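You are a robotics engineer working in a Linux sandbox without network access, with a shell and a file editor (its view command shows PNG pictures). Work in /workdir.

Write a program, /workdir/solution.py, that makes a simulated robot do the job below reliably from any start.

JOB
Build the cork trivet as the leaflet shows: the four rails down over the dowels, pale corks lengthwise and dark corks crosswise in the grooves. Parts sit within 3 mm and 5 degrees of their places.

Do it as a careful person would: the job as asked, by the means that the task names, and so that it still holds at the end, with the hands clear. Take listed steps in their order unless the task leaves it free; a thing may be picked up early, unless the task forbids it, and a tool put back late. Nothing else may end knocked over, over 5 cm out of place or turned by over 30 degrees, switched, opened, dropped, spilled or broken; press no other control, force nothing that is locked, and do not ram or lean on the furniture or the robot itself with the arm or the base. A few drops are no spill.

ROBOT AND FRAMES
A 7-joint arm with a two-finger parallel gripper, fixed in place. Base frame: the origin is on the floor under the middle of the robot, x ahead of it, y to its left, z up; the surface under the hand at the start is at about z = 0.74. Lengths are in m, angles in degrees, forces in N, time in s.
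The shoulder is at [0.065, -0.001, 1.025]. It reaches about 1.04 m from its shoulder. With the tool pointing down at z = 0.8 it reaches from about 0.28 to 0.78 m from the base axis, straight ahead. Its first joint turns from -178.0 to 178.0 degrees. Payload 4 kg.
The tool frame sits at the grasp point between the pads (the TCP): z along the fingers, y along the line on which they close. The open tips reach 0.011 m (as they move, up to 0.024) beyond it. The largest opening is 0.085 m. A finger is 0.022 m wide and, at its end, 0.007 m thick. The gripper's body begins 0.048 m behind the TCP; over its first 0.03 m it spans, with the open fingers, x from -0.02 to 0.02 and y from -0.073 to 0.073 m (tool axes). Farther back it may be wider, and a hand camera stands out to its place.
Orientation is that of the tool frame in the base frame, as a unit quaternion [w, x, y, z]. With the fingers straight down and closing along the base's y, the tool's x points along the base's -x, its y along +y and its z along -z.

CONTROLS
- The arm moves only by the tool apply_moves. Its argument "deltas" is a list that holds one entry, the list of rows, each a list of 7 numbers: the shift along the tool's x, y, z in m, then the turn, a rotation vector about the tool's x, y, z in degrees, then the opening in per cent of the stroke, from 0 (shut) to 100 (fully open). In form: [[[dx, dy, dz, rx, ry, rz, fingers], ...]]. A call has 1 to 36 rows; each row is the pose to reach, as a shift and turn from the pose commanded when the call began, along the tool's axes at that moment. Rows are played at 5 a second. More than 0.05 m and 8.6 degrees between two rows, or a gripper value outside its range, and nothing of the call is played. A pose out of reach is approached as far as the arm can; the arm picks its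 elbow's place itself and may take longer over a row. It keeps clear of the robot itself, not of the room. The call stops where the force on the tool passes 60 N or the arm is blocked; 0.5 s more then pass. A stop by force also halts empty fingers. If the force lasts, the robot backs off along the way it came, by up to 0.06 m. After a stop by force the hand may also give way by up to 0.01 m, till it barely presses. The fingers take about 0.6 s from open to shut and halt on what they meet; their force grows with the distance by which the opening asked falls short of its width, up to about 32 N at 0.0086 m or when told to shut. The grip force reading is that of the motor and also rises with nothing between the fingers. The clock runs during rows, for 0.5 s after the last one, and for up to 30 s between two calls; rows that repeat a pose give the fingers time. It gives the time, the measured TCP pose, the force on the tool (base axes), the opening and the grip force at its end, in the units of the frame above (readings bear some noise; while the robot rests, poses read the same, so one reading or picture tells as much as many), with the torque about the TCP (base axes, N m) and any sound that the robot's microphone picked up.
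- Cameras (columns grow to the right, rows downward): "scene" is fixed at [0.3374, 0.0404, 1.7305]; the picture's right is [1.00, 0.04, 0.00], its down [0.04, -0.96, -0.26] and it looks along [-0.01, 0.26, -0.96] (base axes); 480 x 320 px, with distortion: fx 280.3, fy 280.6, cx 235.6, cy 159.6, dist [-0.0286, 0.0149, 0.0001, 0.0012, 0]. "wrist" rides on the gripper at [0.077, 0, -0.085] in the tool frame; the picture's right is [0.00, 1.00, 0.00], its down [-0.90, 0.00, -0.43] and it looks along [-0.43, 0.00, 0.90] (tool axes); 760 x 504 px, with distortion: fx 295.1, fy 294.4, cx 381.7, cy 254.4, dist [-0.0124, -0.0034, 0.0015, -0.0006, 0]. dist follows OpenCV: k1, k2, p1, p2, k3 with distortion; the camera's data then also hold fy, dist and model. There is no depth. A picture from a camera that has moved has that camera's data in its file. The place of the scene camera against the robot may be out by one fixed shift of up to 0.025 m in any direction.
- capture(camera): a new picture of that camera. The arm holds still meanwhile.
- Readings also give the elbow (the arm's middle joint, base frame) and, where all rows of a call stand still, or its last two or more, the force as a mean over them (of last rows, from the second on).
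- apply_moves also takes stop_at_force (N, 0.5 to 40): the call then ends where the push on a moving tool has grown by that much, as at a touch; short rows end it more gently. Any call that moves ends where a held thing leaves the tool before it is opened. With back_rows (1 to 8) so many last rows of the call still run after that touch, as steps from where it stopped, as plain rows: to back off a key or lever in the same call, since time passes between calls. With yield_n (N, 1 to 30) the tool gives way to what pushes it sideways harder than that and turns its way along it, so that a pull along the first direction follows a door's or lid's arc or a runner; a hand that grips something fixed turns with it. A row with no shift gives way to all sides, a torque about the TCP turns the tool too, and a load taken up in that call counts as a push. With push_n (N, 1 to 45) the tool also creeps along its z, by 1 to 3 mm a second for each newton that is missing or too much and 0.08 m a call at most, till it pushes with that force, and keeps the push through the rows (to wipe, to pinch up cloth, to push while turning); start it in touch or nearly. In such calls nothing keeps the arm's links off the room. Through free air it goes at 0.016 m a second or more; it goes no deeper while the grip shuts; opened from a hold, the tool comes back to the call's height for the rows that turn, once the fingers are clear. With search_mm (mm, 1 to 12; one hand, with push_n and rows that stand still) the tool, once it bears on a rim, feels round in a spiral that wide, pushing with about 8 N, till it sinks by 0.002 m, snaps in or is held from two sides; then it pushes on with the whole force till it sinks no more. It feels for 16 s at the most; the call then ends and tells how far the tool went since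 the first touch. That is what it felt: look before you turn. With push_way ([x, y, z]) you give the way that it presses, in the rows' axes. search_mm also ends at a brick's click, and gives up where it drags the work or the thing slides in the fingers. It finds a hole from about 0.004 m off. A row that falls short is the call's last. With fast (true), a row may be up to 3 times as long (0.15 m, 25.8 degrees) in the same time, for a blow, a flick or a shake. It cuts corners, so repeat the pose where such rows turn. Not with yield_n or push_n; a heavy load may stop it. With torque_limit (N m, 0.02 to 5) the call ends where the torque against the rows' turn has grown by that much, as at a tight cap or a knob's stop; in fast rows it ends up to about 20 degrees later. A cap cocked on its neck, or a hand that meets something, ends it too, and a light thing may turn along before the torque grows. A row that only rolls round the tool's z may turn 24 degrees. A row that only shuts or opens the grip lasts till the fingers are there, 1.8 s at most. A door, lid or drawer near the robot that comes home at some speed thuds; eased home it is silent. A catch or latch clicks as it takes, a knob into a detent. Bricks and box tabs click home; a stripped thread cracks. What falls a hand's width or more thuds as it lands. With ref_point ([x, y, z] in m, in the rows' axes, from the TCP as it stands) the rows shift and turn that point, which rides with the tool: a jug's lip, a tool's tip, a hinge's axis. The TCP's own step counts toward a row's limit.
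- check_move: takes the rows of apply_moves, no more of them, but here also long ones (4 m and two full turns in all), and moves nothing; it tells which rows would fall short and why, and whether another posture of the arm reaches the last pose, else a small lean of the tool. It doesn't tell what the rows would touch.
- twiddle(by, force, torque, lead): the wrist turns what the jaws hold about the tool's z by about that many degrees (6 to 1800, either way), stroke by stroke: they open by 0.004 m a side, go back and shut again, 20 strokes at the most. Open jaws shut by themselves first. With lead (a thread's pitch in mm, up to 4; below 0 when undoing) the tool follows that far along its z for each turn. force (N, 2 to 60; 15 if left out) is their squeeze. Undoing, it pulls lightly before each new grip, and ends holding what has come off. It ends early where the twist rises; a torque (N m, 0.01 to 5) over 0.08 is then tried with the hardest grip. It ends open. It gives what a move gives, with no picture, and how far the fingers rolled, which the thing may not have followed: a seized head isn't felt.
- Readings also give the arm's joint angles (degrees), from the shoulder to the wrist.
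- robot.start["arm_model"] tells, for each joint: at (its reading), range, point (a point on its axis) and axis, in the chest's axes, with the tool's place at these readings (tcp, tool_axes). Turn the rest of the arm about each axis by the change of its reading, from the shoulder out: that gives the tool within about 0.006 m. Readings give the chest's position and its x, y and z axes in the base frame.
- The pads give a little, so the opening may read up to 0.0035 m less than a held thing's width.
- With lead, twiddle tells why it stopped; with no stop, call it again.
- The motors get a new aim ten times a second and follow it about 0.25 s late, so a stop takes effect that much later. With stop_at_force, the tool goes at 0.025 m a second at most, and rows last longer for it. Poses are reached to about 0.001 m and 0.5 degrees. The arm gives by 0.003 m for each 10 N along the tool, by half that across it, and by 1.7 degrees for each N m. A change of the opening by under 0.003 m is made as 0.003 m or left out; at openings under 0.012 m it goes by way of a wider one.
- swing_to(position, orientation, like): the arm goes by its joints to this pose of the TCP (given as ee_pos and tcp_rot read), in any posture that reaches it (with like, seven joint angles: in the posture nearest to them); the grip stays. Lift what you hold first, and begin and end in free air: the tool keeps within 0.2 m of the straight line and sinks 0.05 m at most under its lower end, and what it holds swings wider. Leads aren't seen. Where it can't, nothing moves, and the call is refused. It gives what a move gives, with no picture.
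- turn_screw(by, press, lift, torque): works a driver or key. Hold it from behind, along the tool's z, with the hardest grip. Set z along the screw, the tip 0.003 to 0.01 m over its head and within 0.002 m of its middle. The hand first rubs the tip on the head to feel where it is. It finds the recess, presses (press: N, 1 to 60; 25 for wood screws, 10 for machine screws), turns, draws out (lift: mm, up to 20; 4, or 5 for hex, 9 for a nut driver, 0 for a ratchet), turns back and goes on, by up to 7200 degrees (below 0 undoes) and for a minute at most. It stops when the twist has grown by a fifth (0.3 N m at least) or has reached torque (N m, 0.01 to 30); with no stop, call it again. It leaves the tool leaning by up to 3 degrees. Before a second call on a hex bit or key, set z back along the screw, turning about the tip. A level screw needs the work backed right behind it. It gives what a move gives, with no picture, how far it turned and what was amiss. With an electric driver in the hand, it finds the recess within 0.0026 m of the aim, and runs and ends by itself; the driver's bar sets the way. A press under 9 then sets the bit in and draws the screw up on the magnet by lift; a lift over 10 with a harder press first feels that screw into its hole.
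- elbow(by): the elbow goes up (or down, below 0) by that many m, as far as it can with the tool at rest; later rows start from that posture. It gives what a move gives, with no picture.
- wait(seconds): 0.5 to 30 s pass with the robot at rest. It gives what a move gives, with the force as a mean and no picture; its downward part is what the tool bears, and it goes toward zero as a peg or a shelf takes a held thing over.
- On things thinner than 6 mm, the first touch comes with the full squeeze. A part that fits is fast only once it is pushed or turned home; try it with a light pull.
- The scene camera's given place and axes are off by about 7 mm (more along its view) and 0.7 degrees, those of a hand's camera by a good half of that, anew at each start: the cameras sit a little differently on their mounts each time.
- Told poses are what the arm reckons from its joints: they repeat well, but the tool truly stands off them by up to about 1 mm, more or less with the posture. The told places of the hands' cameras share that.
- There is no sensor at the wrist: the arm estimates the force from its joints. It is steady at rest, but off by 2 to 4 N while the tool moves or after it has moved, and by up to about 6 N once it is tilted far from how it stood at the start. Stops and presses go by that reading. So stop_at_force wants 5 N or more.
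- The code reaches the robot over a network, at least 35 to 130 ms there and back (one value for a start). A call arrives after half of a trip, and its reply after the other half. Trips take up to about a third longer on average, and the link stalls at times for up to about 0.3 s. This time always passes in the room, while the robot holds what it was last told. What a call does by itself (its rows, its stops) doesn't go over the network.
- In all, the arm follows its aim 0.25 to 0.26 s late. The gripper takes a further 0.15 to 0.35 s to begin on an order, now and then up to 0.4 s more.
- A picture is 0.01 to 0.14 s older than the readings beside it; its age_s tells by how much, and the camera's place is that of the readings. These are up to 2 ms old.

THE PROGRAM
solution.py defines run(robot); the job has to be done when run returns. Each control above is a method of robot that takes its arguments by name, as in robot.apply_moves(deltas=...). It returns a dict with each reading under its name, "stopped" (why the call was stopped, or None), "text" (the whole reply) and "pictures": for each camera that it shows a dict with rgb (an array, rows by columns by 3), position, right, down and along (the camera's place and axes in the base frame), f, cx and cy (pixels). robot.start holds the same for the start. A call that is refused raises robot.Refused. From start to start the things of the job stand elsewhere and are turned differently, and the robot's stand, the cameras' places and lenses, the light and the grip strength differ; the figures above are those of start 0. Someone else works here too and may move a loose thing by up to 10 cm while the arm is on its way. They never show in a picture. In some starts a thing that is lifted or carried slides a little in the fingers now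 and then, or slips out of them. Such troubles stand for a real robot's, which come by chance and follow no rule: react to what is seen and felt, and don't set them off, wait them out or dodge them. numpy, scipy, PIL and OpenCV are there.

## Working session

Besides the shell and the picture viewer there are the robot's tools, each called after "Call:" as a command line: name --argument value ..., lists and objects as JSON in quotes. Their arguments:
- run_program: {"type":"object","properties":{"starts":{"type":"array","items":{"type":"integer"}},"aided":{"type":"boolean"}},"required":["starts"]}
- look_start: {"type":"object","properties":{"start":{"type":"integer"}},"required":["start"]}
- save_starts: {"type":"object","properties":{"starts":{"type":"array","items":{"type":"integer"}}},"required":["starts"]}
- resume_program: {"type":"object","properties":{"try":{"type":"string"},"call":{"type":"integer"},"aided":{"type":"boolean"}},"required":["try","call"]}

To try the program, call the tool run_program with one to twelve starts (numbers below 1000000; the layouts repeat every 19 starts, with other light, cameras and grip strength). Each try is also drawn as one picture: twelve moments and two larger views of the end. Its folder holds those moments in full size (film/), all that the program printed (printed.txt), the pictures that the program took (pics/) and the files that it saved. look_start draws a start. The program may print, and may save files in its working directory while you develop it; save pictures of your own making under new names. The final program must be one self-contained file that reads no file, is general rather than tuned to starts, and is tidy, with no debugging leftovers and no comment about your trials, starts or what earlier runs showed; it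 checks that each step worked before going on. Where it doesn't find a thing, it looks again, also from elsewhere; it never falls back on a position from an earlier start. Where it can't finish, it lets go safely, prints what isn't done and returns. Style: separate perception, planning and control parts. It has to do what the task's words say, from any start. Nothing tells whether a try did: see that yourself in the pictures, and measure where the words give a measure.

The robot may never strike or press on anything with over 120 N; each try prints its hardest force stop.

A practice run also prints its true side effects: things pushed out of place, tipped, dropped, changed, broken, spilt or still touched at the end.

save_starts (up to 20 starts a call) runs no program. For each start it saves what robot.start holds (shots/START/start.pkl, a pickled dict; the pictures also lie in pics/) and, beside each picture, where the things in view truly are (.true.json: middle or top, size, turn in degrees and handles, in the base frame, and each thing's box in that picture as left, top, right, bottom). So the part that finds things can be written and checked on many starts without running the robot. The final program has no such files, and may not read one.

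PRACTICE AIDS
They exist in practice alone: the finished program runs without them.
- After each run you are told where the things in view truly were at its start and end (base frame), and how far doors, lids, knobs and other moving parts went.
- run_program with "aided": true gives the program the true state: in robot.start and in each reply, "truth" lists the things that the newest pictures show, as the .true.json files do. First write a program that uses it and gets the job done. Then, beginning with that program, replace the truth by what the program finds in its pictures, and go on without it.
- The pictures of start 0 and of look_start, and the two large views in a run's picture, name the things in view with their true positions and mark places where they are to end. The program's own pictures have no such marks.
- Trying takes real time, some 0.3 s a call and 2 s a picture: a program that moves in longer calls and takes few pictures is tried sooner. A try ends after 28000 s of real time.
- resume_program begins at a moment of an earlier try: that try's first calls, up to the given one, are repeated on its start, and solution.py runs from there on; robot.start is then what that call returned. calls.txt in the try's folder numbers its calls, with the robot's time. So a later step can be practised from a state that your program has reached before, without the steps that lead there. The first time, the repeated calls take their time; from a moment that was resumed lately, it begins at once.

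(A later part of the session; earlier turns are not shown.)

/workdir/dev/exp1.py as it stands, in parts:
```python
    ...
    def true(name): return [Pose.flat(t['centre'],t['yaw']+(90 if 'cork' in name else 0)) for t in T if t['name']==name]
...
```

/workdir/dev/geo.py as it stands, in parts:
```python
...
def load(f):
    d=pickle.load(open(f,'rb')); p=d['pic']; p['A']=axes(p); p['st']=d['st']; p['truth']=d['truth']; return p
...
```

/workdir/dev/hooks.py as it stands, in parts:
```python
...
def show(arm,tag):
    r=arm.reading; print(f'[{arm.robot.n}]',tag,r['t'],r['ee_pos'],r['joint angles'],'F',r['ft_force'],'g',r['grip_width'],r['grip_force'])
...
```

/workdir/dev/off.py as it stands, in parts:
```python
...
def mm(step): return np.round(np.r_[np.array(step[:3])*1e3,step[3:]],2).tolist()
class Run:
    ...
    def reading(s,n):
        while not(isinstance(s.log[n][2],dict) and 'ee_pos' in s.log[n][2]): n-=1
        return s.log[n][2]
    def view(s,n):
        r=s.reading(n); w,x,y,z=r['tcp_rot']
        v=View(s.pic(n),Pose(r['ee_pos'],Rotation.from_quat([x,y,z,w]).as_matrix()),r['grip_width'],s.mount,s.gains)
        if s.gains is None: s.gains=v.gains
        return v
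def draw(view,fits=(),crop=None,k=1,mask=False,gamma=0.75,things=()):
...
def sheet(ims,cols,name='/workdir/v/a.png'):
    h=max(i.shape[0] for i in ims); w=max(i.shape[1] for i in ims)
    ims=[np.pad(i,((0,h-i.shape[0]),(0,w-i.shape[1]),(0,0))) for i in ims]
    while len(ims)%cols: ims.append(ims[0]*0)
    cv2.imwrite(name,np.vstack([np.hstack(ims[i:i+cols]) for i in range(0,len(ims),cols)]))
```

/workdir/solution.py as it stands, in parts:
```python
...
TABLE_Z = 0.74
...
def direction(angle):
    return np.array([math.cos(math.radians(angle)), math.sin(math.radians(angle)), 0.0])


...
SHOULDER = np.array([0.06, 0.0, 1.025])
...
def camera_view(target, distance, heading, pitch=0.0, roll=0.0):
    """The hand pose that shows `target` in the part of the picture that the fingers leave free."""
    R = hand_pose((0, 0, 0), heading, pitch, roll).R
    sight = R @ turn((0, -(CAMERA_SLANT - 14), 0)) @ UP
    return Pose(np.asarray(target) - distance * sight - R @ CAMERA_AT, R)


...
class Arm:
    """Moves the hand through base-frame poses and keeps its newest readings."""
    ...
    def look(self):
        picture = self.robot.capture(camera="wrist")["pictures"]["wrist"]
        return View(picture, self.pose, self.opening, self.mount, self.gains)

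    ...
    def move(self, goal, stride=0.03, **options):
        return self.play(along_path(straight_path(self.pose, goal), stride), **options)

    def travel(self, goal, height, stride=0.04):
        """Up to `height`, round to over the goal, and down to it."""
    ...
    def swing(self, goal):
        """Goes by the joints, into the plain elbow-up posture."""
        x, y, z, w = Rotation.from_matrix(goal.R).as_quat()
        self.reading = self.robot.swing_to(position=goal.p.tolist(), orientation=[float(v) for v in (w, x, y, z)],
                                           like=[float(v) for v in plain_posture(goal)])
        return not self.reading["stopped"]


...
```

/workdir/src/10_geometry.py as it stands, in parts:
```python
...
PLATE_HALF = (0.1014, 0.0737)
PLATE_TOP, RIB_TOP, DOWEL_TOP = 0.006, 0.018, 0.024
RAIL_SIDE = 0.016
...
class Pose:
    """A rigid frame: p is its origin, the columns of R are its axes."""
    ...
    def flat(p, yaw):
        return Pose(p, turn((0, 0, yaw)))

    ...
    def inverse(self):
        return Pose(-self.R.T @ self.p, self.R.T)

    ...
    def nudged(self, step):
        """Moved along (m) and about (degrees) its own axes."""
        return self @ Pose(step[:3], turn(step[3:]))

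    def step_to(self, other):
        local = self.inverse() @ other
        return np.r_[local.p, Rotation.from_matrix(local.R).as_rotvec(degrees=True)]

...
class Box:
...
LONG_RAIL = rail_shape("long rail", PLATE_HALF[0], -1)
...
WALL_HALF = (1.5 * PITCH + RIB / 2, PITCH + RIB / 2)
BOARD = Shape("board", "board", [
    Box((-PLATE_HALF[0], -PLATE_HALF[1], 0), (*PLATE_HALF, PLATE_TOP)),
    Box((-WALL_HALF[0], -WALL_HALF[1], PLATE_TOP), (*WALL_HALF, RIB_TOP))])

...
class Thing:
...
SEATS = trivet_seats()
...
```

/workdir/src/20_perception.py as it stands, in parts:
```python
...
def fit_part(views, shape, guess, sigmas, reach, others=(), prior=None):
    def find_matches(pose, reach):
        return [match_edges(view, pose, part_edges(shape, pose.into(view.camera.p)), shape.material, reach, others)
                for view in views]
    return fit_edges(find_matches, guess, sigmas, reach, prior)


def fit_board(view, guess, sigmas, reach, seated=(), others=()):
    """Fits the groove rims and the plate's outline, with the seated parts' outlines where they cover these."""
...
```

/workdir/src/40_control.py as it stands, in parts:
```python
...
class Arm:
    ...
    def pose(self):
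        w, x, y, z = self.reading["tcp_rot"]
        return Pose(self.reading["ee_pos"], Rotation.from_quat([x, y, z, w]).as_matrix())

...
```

View /workdir/v/a.png

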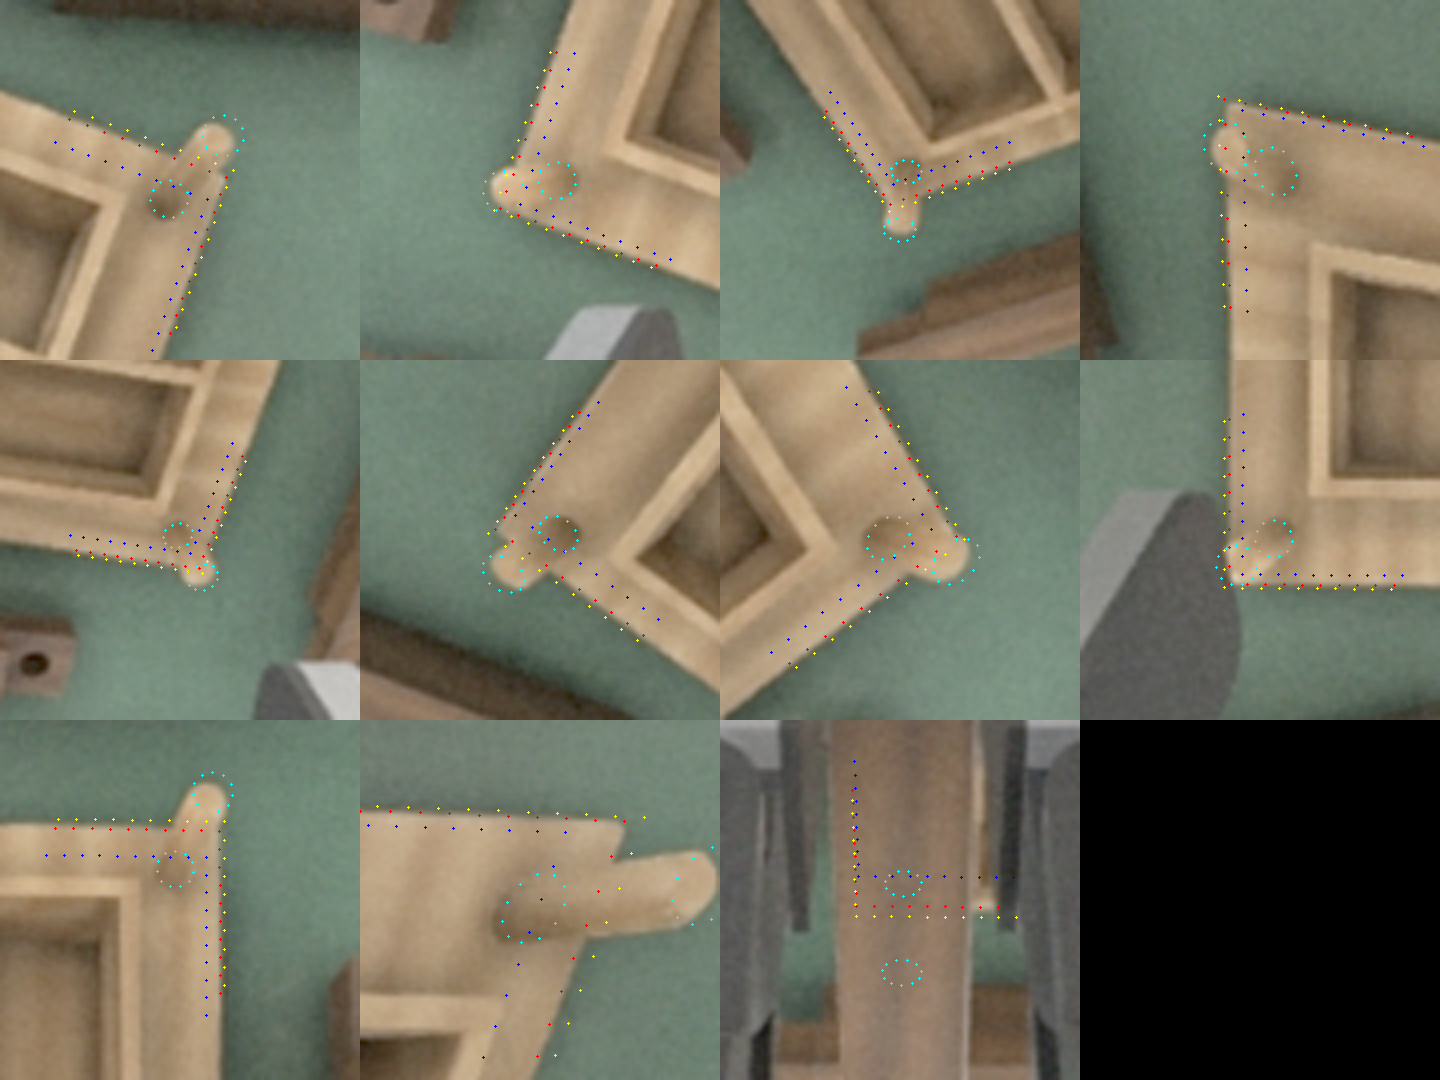

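```bash
cd /workdir && python - <<'E'
import json,pickle
t=json.load(open('/workdir/shots/0/pics/000_scene.true.json'))
print({k:(v if k!='things' else len(v)) for k,v in t.items()})
print(t['things'][-1])
L=pickle.load(open('runs/005_start0/log.pkl','rb'))
for n in (25,28,32,226):
    print(n)
    for x in L[n][2].get('truth',[]):
        if n==226 or 'long' in x['name']: print('  ',{k:v for k,v in x.items() if k!='box'})
print(L[26][2]['ee_pos'],L[30][2])
E
tail -5 runs/005_start0/printed.txt | cut -c1-600
```

```text
{'time_s': 0.0, 'things': 16}
{'name': 'short frame rail', 'centre': [0.307, 0.585, 0.748], 'size': [0.147, 0.016, 0.016], 'yaw': 62.0, 'tilt': 0, 'foot_top_z': [0.74, 0.756], 'box': [217, 73, 239, 105]}
25
   {'name': 'long frame rail', 'centre': [0.301, 0.371, 0.761], 'size': [0.203, 0.016, 0.016], 'yaw': -45.0, 'tilt': 1, 'foot_top_z': [0.752, 0.77]}
   {'name': 'long frame rail', 'centre': [0.256, 0.355, 0.748], 'size': [0.203, 0.016, 0.016], 'yaw': -42.0, 'tilt': 0, 'foot_top_z': [0.74, 0.756]}
28
   {'name': 'long frame rail', 'centre': [0.301, 0.37, 0.756], 'size': [0.203, 0.016, 0.016], 'yaw': -45.0, 'tilt': 0, 'foot_top_z': [0.748, 0.764]}
   {'name': 'long frame rail', 'centre': [0.256, 0.355, 0.748], 'size': [0.203, 0.016, 0.016], 'yaw': -42.0, 'tilt': 0, 'foot_top_z': [0.74, 0.756]}
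32
   {'name': 'long frame rail', 'centre': [0.301, 0.37, 0.756], 'size': [0.203, 0.016, 0.016], 'yaw': -45.0, 'tilt': 0, 'foot_top_z': [0.748, 0.764]}
   {'name': 'long frame rail', 'centre': [0.256, 0.355, 0.748], 'size': [0.203, 0.016, 0.016], 'yaw': -42.0, 'tilt': 0, 'foot_top_z': [0.74, 0.756]}
226
   {'name': 'trivet board', 'centre': [0.336, 0.426, 0.752], 'size': [0.203, 0.147, 0.024], 'yaw': -44.0, 'tilt': 0, 'foot_top_z': [0.74, 0.764]}
   {'name': 'pale trivet cork', 'centre': [0.267, 0.434, 0.76], 'size': [0.024, 0.024, 0.049], 'yaw': -134.0, 'tilt': 90, 'foot_top_z': [0.746, 0.774]}
   {'name': 'pale trivet cork', 'centre': [0.287, 0.455, 0.76], 'size': [0.024, 0.024, 0.049], 'yaw': -134.0, 'tilt': 90, 'foot_top_z': [0.744, 0.776]}
   {'name': 'pale trivet cork', 'centre': [0.344, 0.437, 0.76], 'size': [0.024, 0.024, 0.049], 'yaw': -134.0, 'tilt': 90, 'foot_top_z': [0.744, 0.776]}
   {'name': 'pale trivet cork', 'centre': [0.476, 0.565, 0.752], 'size': [0.024, 0.024, 0.049], 'yaw': -141.0, 'tilt': 90, 'foot_top_z': [0.735, 0.769]}
   {'name': 'pale trivet cork', 'centre': [0.346, 0.357, 0.76], 'size': [0.024, 0.024, 0.049], 'yaw': -134.0, 'tilt': 90, 'foot_top_z': [0.744, 0.776]}
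   {'name': 'pale trivet cork', 'centre': [0.367, 0.376, 0.76], 'size': [0.024, 0.024, 0.049], 'yaw': -134.0, 'tilt': 90, 'foot_top_z': [0.744, 0.776]}
   {'name': 'dark trivet cork', 'centre': [0.209, 0.633, 0.752], 'size': [0.024, 0.024, 0.049], 'yaw': 137.0, 'tilt': 90, 'foot_top_z': [0.737, 0.767]}
   {'name': 'dark trivet cork', 'centre': [0.304, 0.493, 0.787], 'size': [0.024, 0.024, 0.049], 'yaw': -42.0, 'tilt': 90, 'foot_top_z': [0.773, 0.801]}
   {'name': 'dark trivet cork', 'centre': [0.323, 0.395, 0.766], 'size': [0.024, 0.024, 0.049], 'yaw': -108.0, 'tilt': 76, 'foot_top_z': [0.746, 0.785]}
   {'name': 'dark trivet cork', 'centre': [0.305, 0.415, 0.765], 'size': [0.024, 0.024, 0.049], 'yaw': -106.0, 'tilt': 76, 'foot_top_z': [0.746, 0.784]}
   {'name': 'dark trivet cork', 'centre': [0.371, 0.417, 0.781], 'size': [0.024, 0.024, 0.049], 'yaw': 6.0, 'tilt': 131, 'foot_top_z': [0.752, 0.81]}
   {'name': 'dark trivet cork', 'centre': [0.396, 0.391, 0.78], 'size': [0.024, 0.024, 0.049], 'yaw': 109.0, 'tilt': 127, 'foot_top_z': [0.751, 0.808]}
   {'name': 'long frame rail', 'centre': [0.29, 0.378, 0.756], 'size': [0.203, 0.016, 0.016], 'yaw': -44.0, 'tilt': 0, 'foot_top_z': [0.748, 0.764]}
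   {'name': 'long frame rail', 'centre': [0.356, 0.456, 0.767], 'size': [0.203, 0.016, 0.016], 'yaw': -42.0, 'tilt': 0, 'foot_top_z': [0.759, 0.775]}
   {'name': 'short frame rail', 'centre': [0.258, 0.503, 0.748], 'size': [0.147, 0.016, 0.016], 'yaw': 46.0, 'tilt': 180, 'foot_top_z': [0.74, 0.756]}
[0.3011, 0.3688, 0.785] {'stopped': "stopped in row 8: the force on the tool changed by as much as was asked; the commanded pose now lies on the row's line, as far along as the tool got", 'text': "t: 35.2\nee_pos: [0.301, 0.3693, 0.7877]\ntcp_rot: [-0.004, 0.383, 0.924, -0.001]\nft_force: [-1.5, 1.5, 0.8]\nft_torque: [-0.22, -0.25, -0.01]\ngrip_width: 0.0\ngrip_force: 26.0\njoint angles: [55.1, 38.5, -1.9, 106.4, 1.3, 35.3, 77.4]\nelbow: [0.2139, 0.2119, 1.3541]\njoints allow a turn about the tool's z of: [310.0, -150.0]\nchest position: [0.0001, -0.0001, 1.0249]\nchest axes: [[1.0, 0.0, 0.0], [0.0, 1.0, 0.0], [0.0, 0.0, 1.0]]\nstopped in row 8: the force on the tool changed by as much as was asked; the commanded pose now lies on the row's line, as far along as the tool got", 't': 35.2, 'ee_pos': [0.301, 0.3693, 0.7877], 'tcp_rot': [-0.004, 0.383, 0.924, -0.001], 'ft_force': [-1.5, 1.5, 0.8], 'ft_torque': [-0.22, -0.25, -0.01], 'grip_width': 0.0, 'grip_force': 26.0, 'joint angles': [55.1, 38.5, -1.9, 106.4, 1.3, 35.3, 77.4], 'elbow': [0.2139, 0.2119, 1.3541], "joints allow a turn about the tool's z of": [310.0, -150.0], 'chest position': [0.0001, -0.0001, 1.0249], 'chest axes': [[1.0, 0.0, 0.0], [0.0, 1.0, 0.0], [0.0, 0.0, 1.0]], 'stopped in row 8': "the force on the tool changed by as much as was asked; the commanded pose now lies on the row's line, as far along as the tool got", 'truth': [{'name': 'trivet board', 'centre': [0.347, 0.417, 0.752], 'size': [0.203, 0.147, 0.024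], 'yaw': -45.0, 'tilt': 0, 'foot_top_z': [0.74, 0.764]}, {'name': 'pale trivet cork', 'centre': [-0.012, 0.553, 0.756], 'size': [0.024, 0.024, 0.049], 'yaw': 60.0, 'tilt': 90, 'foot_top_z': [0.742, 0.77]}, {'name': 'pale trivet cork', 'centre': [0.014, 0.604, 0.756], 'size': [0.024, 0.024, 0.049], 'yaw': 63.0, 'tilt': 90, 'foot_top_z': [0.742, 0.77]}, {'name': 'pale trivet cork', 'centre': [0.04, 0.655, 0.756], 'size': [0.024, 0.024, 0.049], 'yaw': 66.0, 'tilt': 90, 'foot_top_z': [0.742, 0.77]}, {'name': 'pale trivet cork', 'centre': [0.064, 0.514, 0.756], 'size': [0.024, 0.024, 0.049], 'yaw': 60.0, 'tilt': 90, 'foot_top_z': [0.742, 0.77]}, {'name': 'pale trivet cork', 'centre': [0.115, 0.616, 0.756], 'size': [0.024, 0.024, 0.049], 'yaw': 66.0, 'tilt': 90, 'foot_top_z': [0.742, 0.77]}, {'name': 'dark trivet cork', 'centre': [0.42, 0.136, 0.756], 'size': [0.024, 0.024, 0.049], 'yaw': 148.0, 'tilt': 90, 'foot_top_z': [0.742, 0.77]}, {'name': 'dark trivet cork', 'centre': [0.469, 0.109, 0.756], 'size': [0.024, 0.024, 0.049], 'yaw': 151.0, 'tilt': 90, 'foot_top_z': [0.742, 0.77]}, {'name': 'dark trivet cork', 'centre': [0.519, 0.081, 0.756], 'size': [0.024, 0.024, 0.049], 'yaw': 154.0, 'tilt': 90, 'foot_top_z': [0.742, 0.77]}, {'name': 'dark trivet cork', 'centre': [0.461, 0.211, 0.756], 'size': [0.024, 0.024, 0.049], 'yaw': 148.0, 'tilt': 90, 'foot_top_z': [0.742, 0.77]}, {'name': 'dark trivet cork', 'centre': [0.511, 0.183, 0.756], 'size': [0.024, 0.024, 0.049], 'yaw': 151.0, 'tilt': 90, 'foot_top_z': [0.742, 0.77]}, {'name': 'dark trivet cork', 'centre': [0.56, 0.155, 0.756], 'size': [0.024, 0.024, 0.049], 'yaw': 154.0, 'tilt': 90, 'foot_top_z': [0.742, 0.77]}, {'name': 'long frame rail', 'centre': [0.301, 0.37, 0.756], 'size': [0.203, 0.016, 0.016], 'yaw': -45.0, 'tilt':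 0, 'foot_top_z': [0.748, 0.764]}, {'name': 'long frame rail', 'centre': [0.256, 0.355, 0.748], 'size': [0.203, 0.016, 0.016], 'yaw': -42.0, 'tilt': 0, 'foot_top_z': [0.74, 0.756]}, {'name': 'short frame rail', 'centre': [0.307, 0.585, 0.748], 'size': [0.147, 0.016, 0.016], 'yaw': 62.0, 'tilt': 0, 'foot_top_z': [0.74, 0.756]}, {'name': 'short frame rail', 'centre': [0.428, 0.303, 0.748], 'size': [0.147, 0.016, 0.016], 'yaw': -135.0, 'tilt': 0, 'foot_top_z': [0.74, 0.756]}]}
board 0.19138755980861244 209 [0.16, -1.7, -0.08, -0.0, -0.01, 0.57]
  [221 apply_moves] stopped in row 4: the force on the tool changed by as much as was asked; the commanded pose now lies on the row's line, as far along as the tool got ["stopped in row 4: the force on the tool changed by as much as was asked; the commanded pose now lies on the row's line, as far along as the tool got"] [0.392, 0.4022, 0.8101] [1.4, -0.4, 2.4]
[221] insert 292.6 [0.392, 0.4022, 0.8101] [40.6, 44.8, -16.6, 88.6, 15.8, 48.9, 70.6] F [1.4, -0.4, 2.4] g 0.0491 31.9
  [222 apply_moves] None ['mean force: [1.35, 0.37, 0.27]'] [0.3908, 0.4028, 0.8092] [1.5, 1.0, -0.7]
released 0.21621621621621623 [-1.04, -0.31, 0.06, -0.0, -0.48, 0.37]
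```

View /workdir/runs/005_start0/film.png

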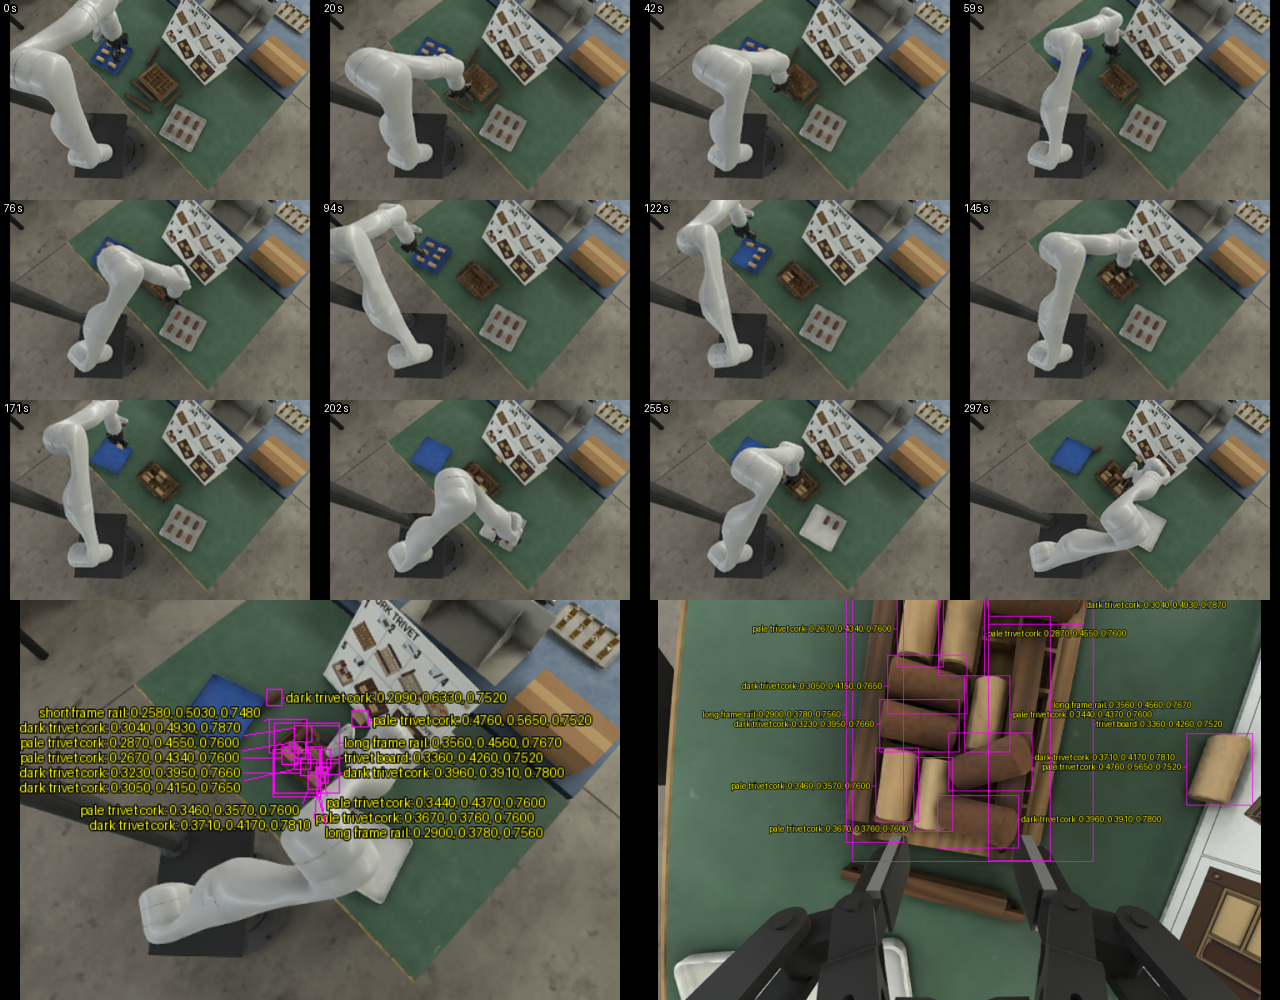

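```bash
cd /workdir && python - <<'E'
import re
s=open('src/10_geometry.py').read()
s=s.replace("PLATE_TOP, RIB_TOP, DOWEL_TOP = 0.006, 0.018, 0.024","PLATE_EDGE, PLATE_TOP, RIB_TOP, DOWEL_TOP = 0.007, 0.008, 0.019, 0.024")
s=s.replace("(*PLATE_HALF, PLATE_TOP)),\n    Box((-WALL_HALF[0], -WALL_HALF[1], PLATE_TOP)","(*PLATE_HALF, PLATE_EDGE)),\n    Box((-WALL_HALF[0], -WALL_HALF[1], PLATE_EDGE)")
open('src/10_geometry.py','w').write(s)
E
cat > dev/t2.py <<'E'
exec(open('/workdir/dev/off.py').read())
R=Run('005_start0',Pose().nudged([.00028,-.00042,.0077,-.10,-.015,.36]))
R.view(R.caps[0])
board=Pose.flat((.34674,.41697,.74),-45.06)
ims=[]
v=R.view(15); f=fit_part([v],LONG_RAIL,Pose.flat((.231,.279,.748),-33),[.01,.01,.002,1,1,3],.005); print(f.support,f.pose.p,f.pose.yaw,mm(Pose.flat((.231,.279,.748),-33).step_to(f.pose)))
r=R.reading(17); w,x,y,z=r['tcp_rot']; hold=Pose(r['ee_pos'],Rotation.from_quat([x,y,z,w]).as_matrix()).inverse()@f.pose
print(mm(Pose().step_to(hold)))
for n in (19,21,23,25):
    v=R.view(n); f=fit_part([v],LONG_RAIL,v.tool@hold,[.005,.002,.002,.5,2,1],0.003); print(n,f.support,f.sought,mm((v.tool@hold).step_to(f.pose)))
    g=fit_board(v,board,[.005,.005,.0005,.1,.1,2],0.003,[],[Thing(LONG_RAIL,f.pose)]); print('   board',g.support,g.sought,mm(board.step_to(g.pose)),mm((g.pose@SEATS[0].pose).step_to(f.pose)))
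    if n in(21,25): ims.append(draw(v,[f,g],crop=(300,0,250,500),k=2,gamma=.6))
for n in (28,32):
    v=R.view(n); g=fit_board(v,board,[.005,.005,.0005,.1,.1,2],0.003,[SEATS[0]]); print('   board',g.support,g.sought,mm(board.step_to(g.pose)))
    s=g.pose@SEATS[0].pose;f=fit_part([v],LONG_RAIL,s,[.002,.002,.005,.5,2,1],0.004); print(n,f.support,f.sought,mm(s.step_to(f.pose)))
ims.append(draw(v,[f],crop=(300,0,250,500),k=2,gamma=.6))
sheet(ims,3)
E
python dev/t2.py
```

```text
0.9884393063583815 [0.232 0.278 0.748] -32.80075769896732 [1.34, -0.19, 0.03, 1.27, 0.6, 0.19]
[0.06, 1.84, 24.47, -0.85, -179.31, 1.76]
19 1.0 90 [-0.3, -1.02, -0.85, -0.23, -0.7, -0.62]
   board 0.9466019417475728 206 [0.36, -0.37, -0.73, 0.02, -0.04, -0.07] [16.99, -113.32, 32.14, 1.03, 0.06, 11.7]
21 0.8735632183908046 87 [-0.06, -0.71, 0.81, -0.21, 0.36, -0.67]
   board 0.9330543933054394 239 [0.18, -0.31, -0.46, 0.13, -0.06, -0.04] [-0.27, 1.25, 28.32, -0.41, 0.98, -0.21]
23 0.8314606741573034 89 [-1.43, -0.83, 0.13, -0.03, -2.25, -0.48]
   board 0.9789029535864979 237 [0.06, -0.16, -0.32, 0.15, -0.05, -0.01] [-1.57, -0.55, 21.73, 0.54, -2.3, 0.21]
25 0.898876404494382 89 [-0.49, -0.54, -0.18, -0.11, -0.34, -0.64]
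   board 0.9813084112149533 214 [0.21, -0.06, -0.6, 0.13, -0.1, 0.02] [0.81, 0.79, 5.48, 0.6, 0.82, 0.02]
   board 0.9491017964071856 334 [0.39, -0.07, -0.81, 0.1, -0.06, 0.06]
28 0.776 125 [1.41, 0.2, 1.37, -0.05, 1.15, -0.06]
   board 0.956386292834891 321 [0.45, -0.27, -0.65, 0.1, -0.06, 0.03]
32 0.8472222222222222 72 [1.85, 0.46, 6.64, -0.11, -0.27, -0.03]
```

View /workdir/v/a.png

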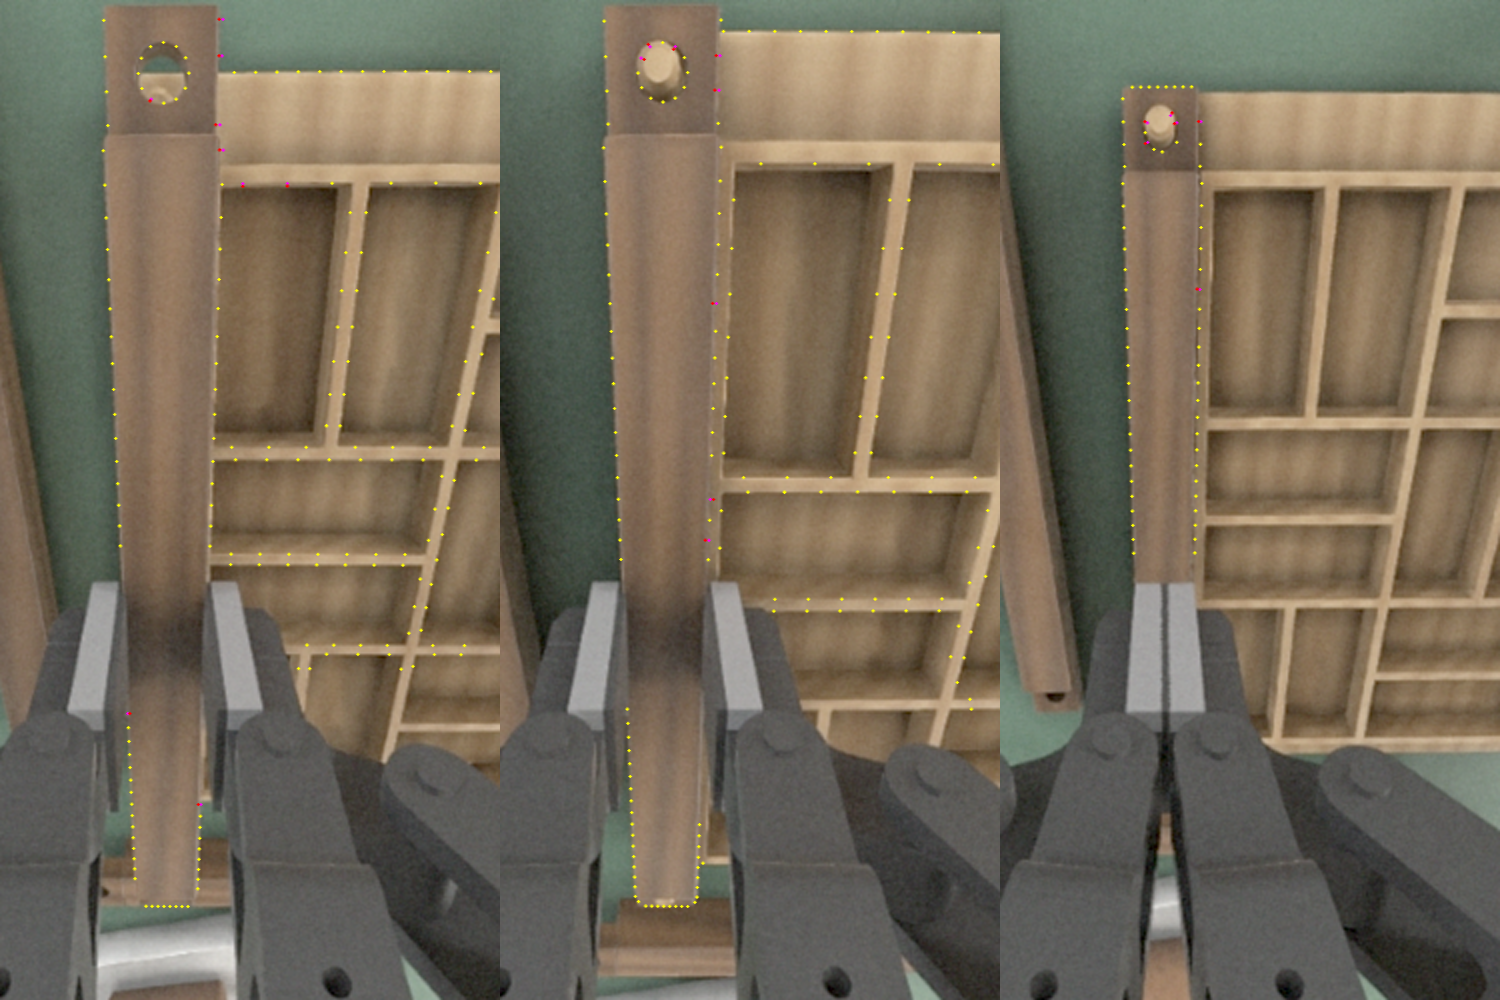

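```bash
cd /workdir && python - <<'E'
import json,pickle,numpy as np
for s in range(19):
    st=pickle.load(open(f'shots/{s}/start.pkl','rb'))
    T=[]
    for c in ('scene','wrist'):
        T+=json.load(open(f'shots/{s}/pics/000_{c}.true.json'))['things']
    P=np.array([t['centre'][:2] for t in T if 'cork' in t['name'] or 'rail' in t['name']])-[.06,0]
    az=np.degrees(np.arctan2(P[:,1],P[:,0])); r=np.hypot(*P.T)
    b=[t for t in T if 'board' in t['name']][0]; e=np.array(st['ee_pos'])
    print(s,'ee r %.2f az %.0f z %.2f'%(np.hypot(e[0]-.06,e[1]),np.degrees(np.arctan2(e[1],e[0]-.06)),e[2]),'az %.0f..%.0f r %.2f..%.2f'%(az.min(),az.max(),r.min(),r.max()),'board r %.2f az %.0f'%(np.hypot(b['centre'][0]-.06,b['centre'][1]),np.degrees(np.arctan2(b['centre'][1],b['centre'][0]-.06))),st['joint angles'],sorted({t['name'] for t in T if not any(k in t['name'] for k in('cork','rail','board'))}))
E
grep -h -A3 "check_move" runs/003_start3/calls.txt | head -10; grep -h "short\|would" runs/00[234]*/printed.txt | cut -c1-500 | head
```

```text
0 ee r 0.48 az 78 z 1.00 az 10..97 r 0.33..0.66 board r 0.51 az 55 [78.5, 25.3, 1.4, 83.3, -0.6, 71.5, 103.0] []
1 ee r 0.49 az 9 z 0.98 az 18..87 r 0.38..0.76 board r 0.52 az 57 [-22.7, 38.3, -56.3, 81.4, 31.8, 77.2, 145.2] []
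2 ee r 0.40 az -6 z 1.04 az -59..34 r 0.19..0.68 board r 0.39 az -20 [48.3, 34.9, 91.9, 93.3, -34.8, 88.4, -135.0] []
3 ee r 0.49 az 33 z 1.01 az -55..48 r 0.18..0.54 board r 0.37 az -2 [22.6, 27.8, -16.6, 78.0, 7.9, 75.4, 140.6] []
4 ee r 0.40 az 15 z 1.07 az -4..88 r 0.34..0.64 board r 0.47 az 49 [-30.4, 23.3, -66.5, 86.6, 21.4, 84.0, 143.4] []
5 ee r 0.40 az 45 z 1.06 az 7..89 r 0.35..0.72 board r 0.49 az 42 [41.1, 12.8, -4.3, 89.5, 1.0, 77.7, 134.5] []
6 ee r 0.42 az 16 z 0.98 az -41..47 r 0.24..0.68 board r 0.43 az 6 [-17.9, 25.8, -48.6, 95.0, 20.6, 68.4, 144.5] []
7 ee r 0.49 az -23 z 1.00 az -59..57 r 0.21..0.50 board r 0.40 az 7 [1.2, 29.3, 39.5, 81.7, -18.7, 75.6, -140.7] []
8 ee r 0.40 az 20 z 1.02 az 5..88 r 0.38..0.76 board r 0.57 az 50 [-11.6, 19.6, -42.6, 93.7, 13.8, 72.0, 146.4] []
9 ee r 0.41 az -25 z 1.07 az -42..49 r 0.23..0.60 board r 0.36 az 3 [6.0, 15.9, 41.7, 87.3, -10.6, 80.7, -143.8] []
10 ee r 0.48 az -4 z 1.01 az -54..37 r 0.24..0.65 board r 0.45 az -15 [21.7, 28.8, 42.6, 81.0, -19.5, 77.7, -158.6] []
11 ee r 0.43 az 66 z 1.07 az 10..76 r 0.46..0.78 board r 0.58 az 42 [64.9, 17.0, -1.6, 82.2, 0.5, 80.9, 113.5] []
12 ee r 0.41 az 42 z 1.06 az -7..73 r 0.35..0.68 board r 0.50 az 32 [35.2, 14.8, -8.6, 86.3, 2.3, 79.0, 136.0] []
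13 ee r 0.48 az -38 z 1.08 az -39..44 r 0.28..0.68 board r 0.44 az -5 [-22.6, 23.2, 25.3, 71.6, -9.6, 87.2, -133.6] []
14 ee r 0.42 az 57 z 1.06 az 9..92 r 0.29..0.67 board r 0.49 az 49 [56.0, 16.1, -1.3, 85.6, 0.3, 78.4, 122.6] []
15 ee r 0.48 az 72 z 1.00 az -4..84 r 0.30..0.69 board r 0.52 az 45 [70.1, 25.4, -2.8, 83.0, 1.2, 71.5, 107.0] []
16 ee r 0.45 az 86 z 1.06 az 1..84 r 0.36..0.71 board r 0.57 az 42 [83.9, 19.7, -3.6, 79.6, 1.3, 80.7, 92.5] []
17 ee r 0.43 az 69 z 1.02 az -2..83 r 0.33..0.67 board r 0.53 az 34 [66.0, 18.8, -3.3, 88.8, 1.1, 72.4, 110.5] []
18 ee r 0.42 az 69 z 1.07 az 15..87 r 0.45..0.80 board r 0.59 az 49 [69.0, 15.6, 0.0, 82.9, 0.0, 81.4, 111.0] []
[{'name': 'trivet board', 'centre': [0.431, -0.015, 0.752], 'size': [0.203, 0.147, 0.024], 'yaw': -97.0, 'tilt': 0, 'foot_top_z': [0.74, 0.764]}, {'name': 'pale trivet cork', 'centre': [0.368, 0.338, 0.756], 'size': [0.024, 0.024, 0.049], 'yaw': -6.0, 'tilt': 90, 'foot_top_z': [0.742, 0.77]}, {'name': 'pale trivet cork', 'centre': [0.425, 0.335, 0.756], 'size': [0.024, 0.024, 0.049], 'yaw': -3.0, 'tilt': 90, 'foot_top_z': [0.742, 0.77]}, {'name': 'pale trivet cork', 'centre': [0.482, 0.332, 0.75
out of reach, approached as far as the arm can: row 6 (row 6: joint 4 at its end (1 is at the shoulder); short by 0.011 m and 8.0 degrees)
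out of reach, approached as far as the arm can: row 1 (row 1: joint 4 at its end (1 is at the shoulder); short by 0.007 m and 6.0 degrees)
out of reach, approached as far as the arm can: row 3 (row 3: joint 4 at its end (1 is at the shoulder); short by 0.005 m and 6.0 degrees)
```

```bash
cd /workdir && cat > dev/exp2.py <<'E'
def exp(robot):
    arm=Arm(robot)
    p=arm.pose
    arm.move(Pose((*p.p[:2],max(p.p[2],1.09)),p.R)); show(arm,'up')
    azs=list(range(105,-106,-30))
    for k,az in enumerate(azs):
        goal=camera_view((*(SHOULDER+0.48*direction(az))[:2],TABLE_Z),0.46,az+180+90,-11.5)
        if k==0: arm.swing(goal)
        else: arm.travel(goal,1.0,0.048)
        show(arm,'survey'); v=arm.look()
E
cat src/*.py dev/hooks.py dev/exp2.py > solution.py
```

```text
(no output)
```

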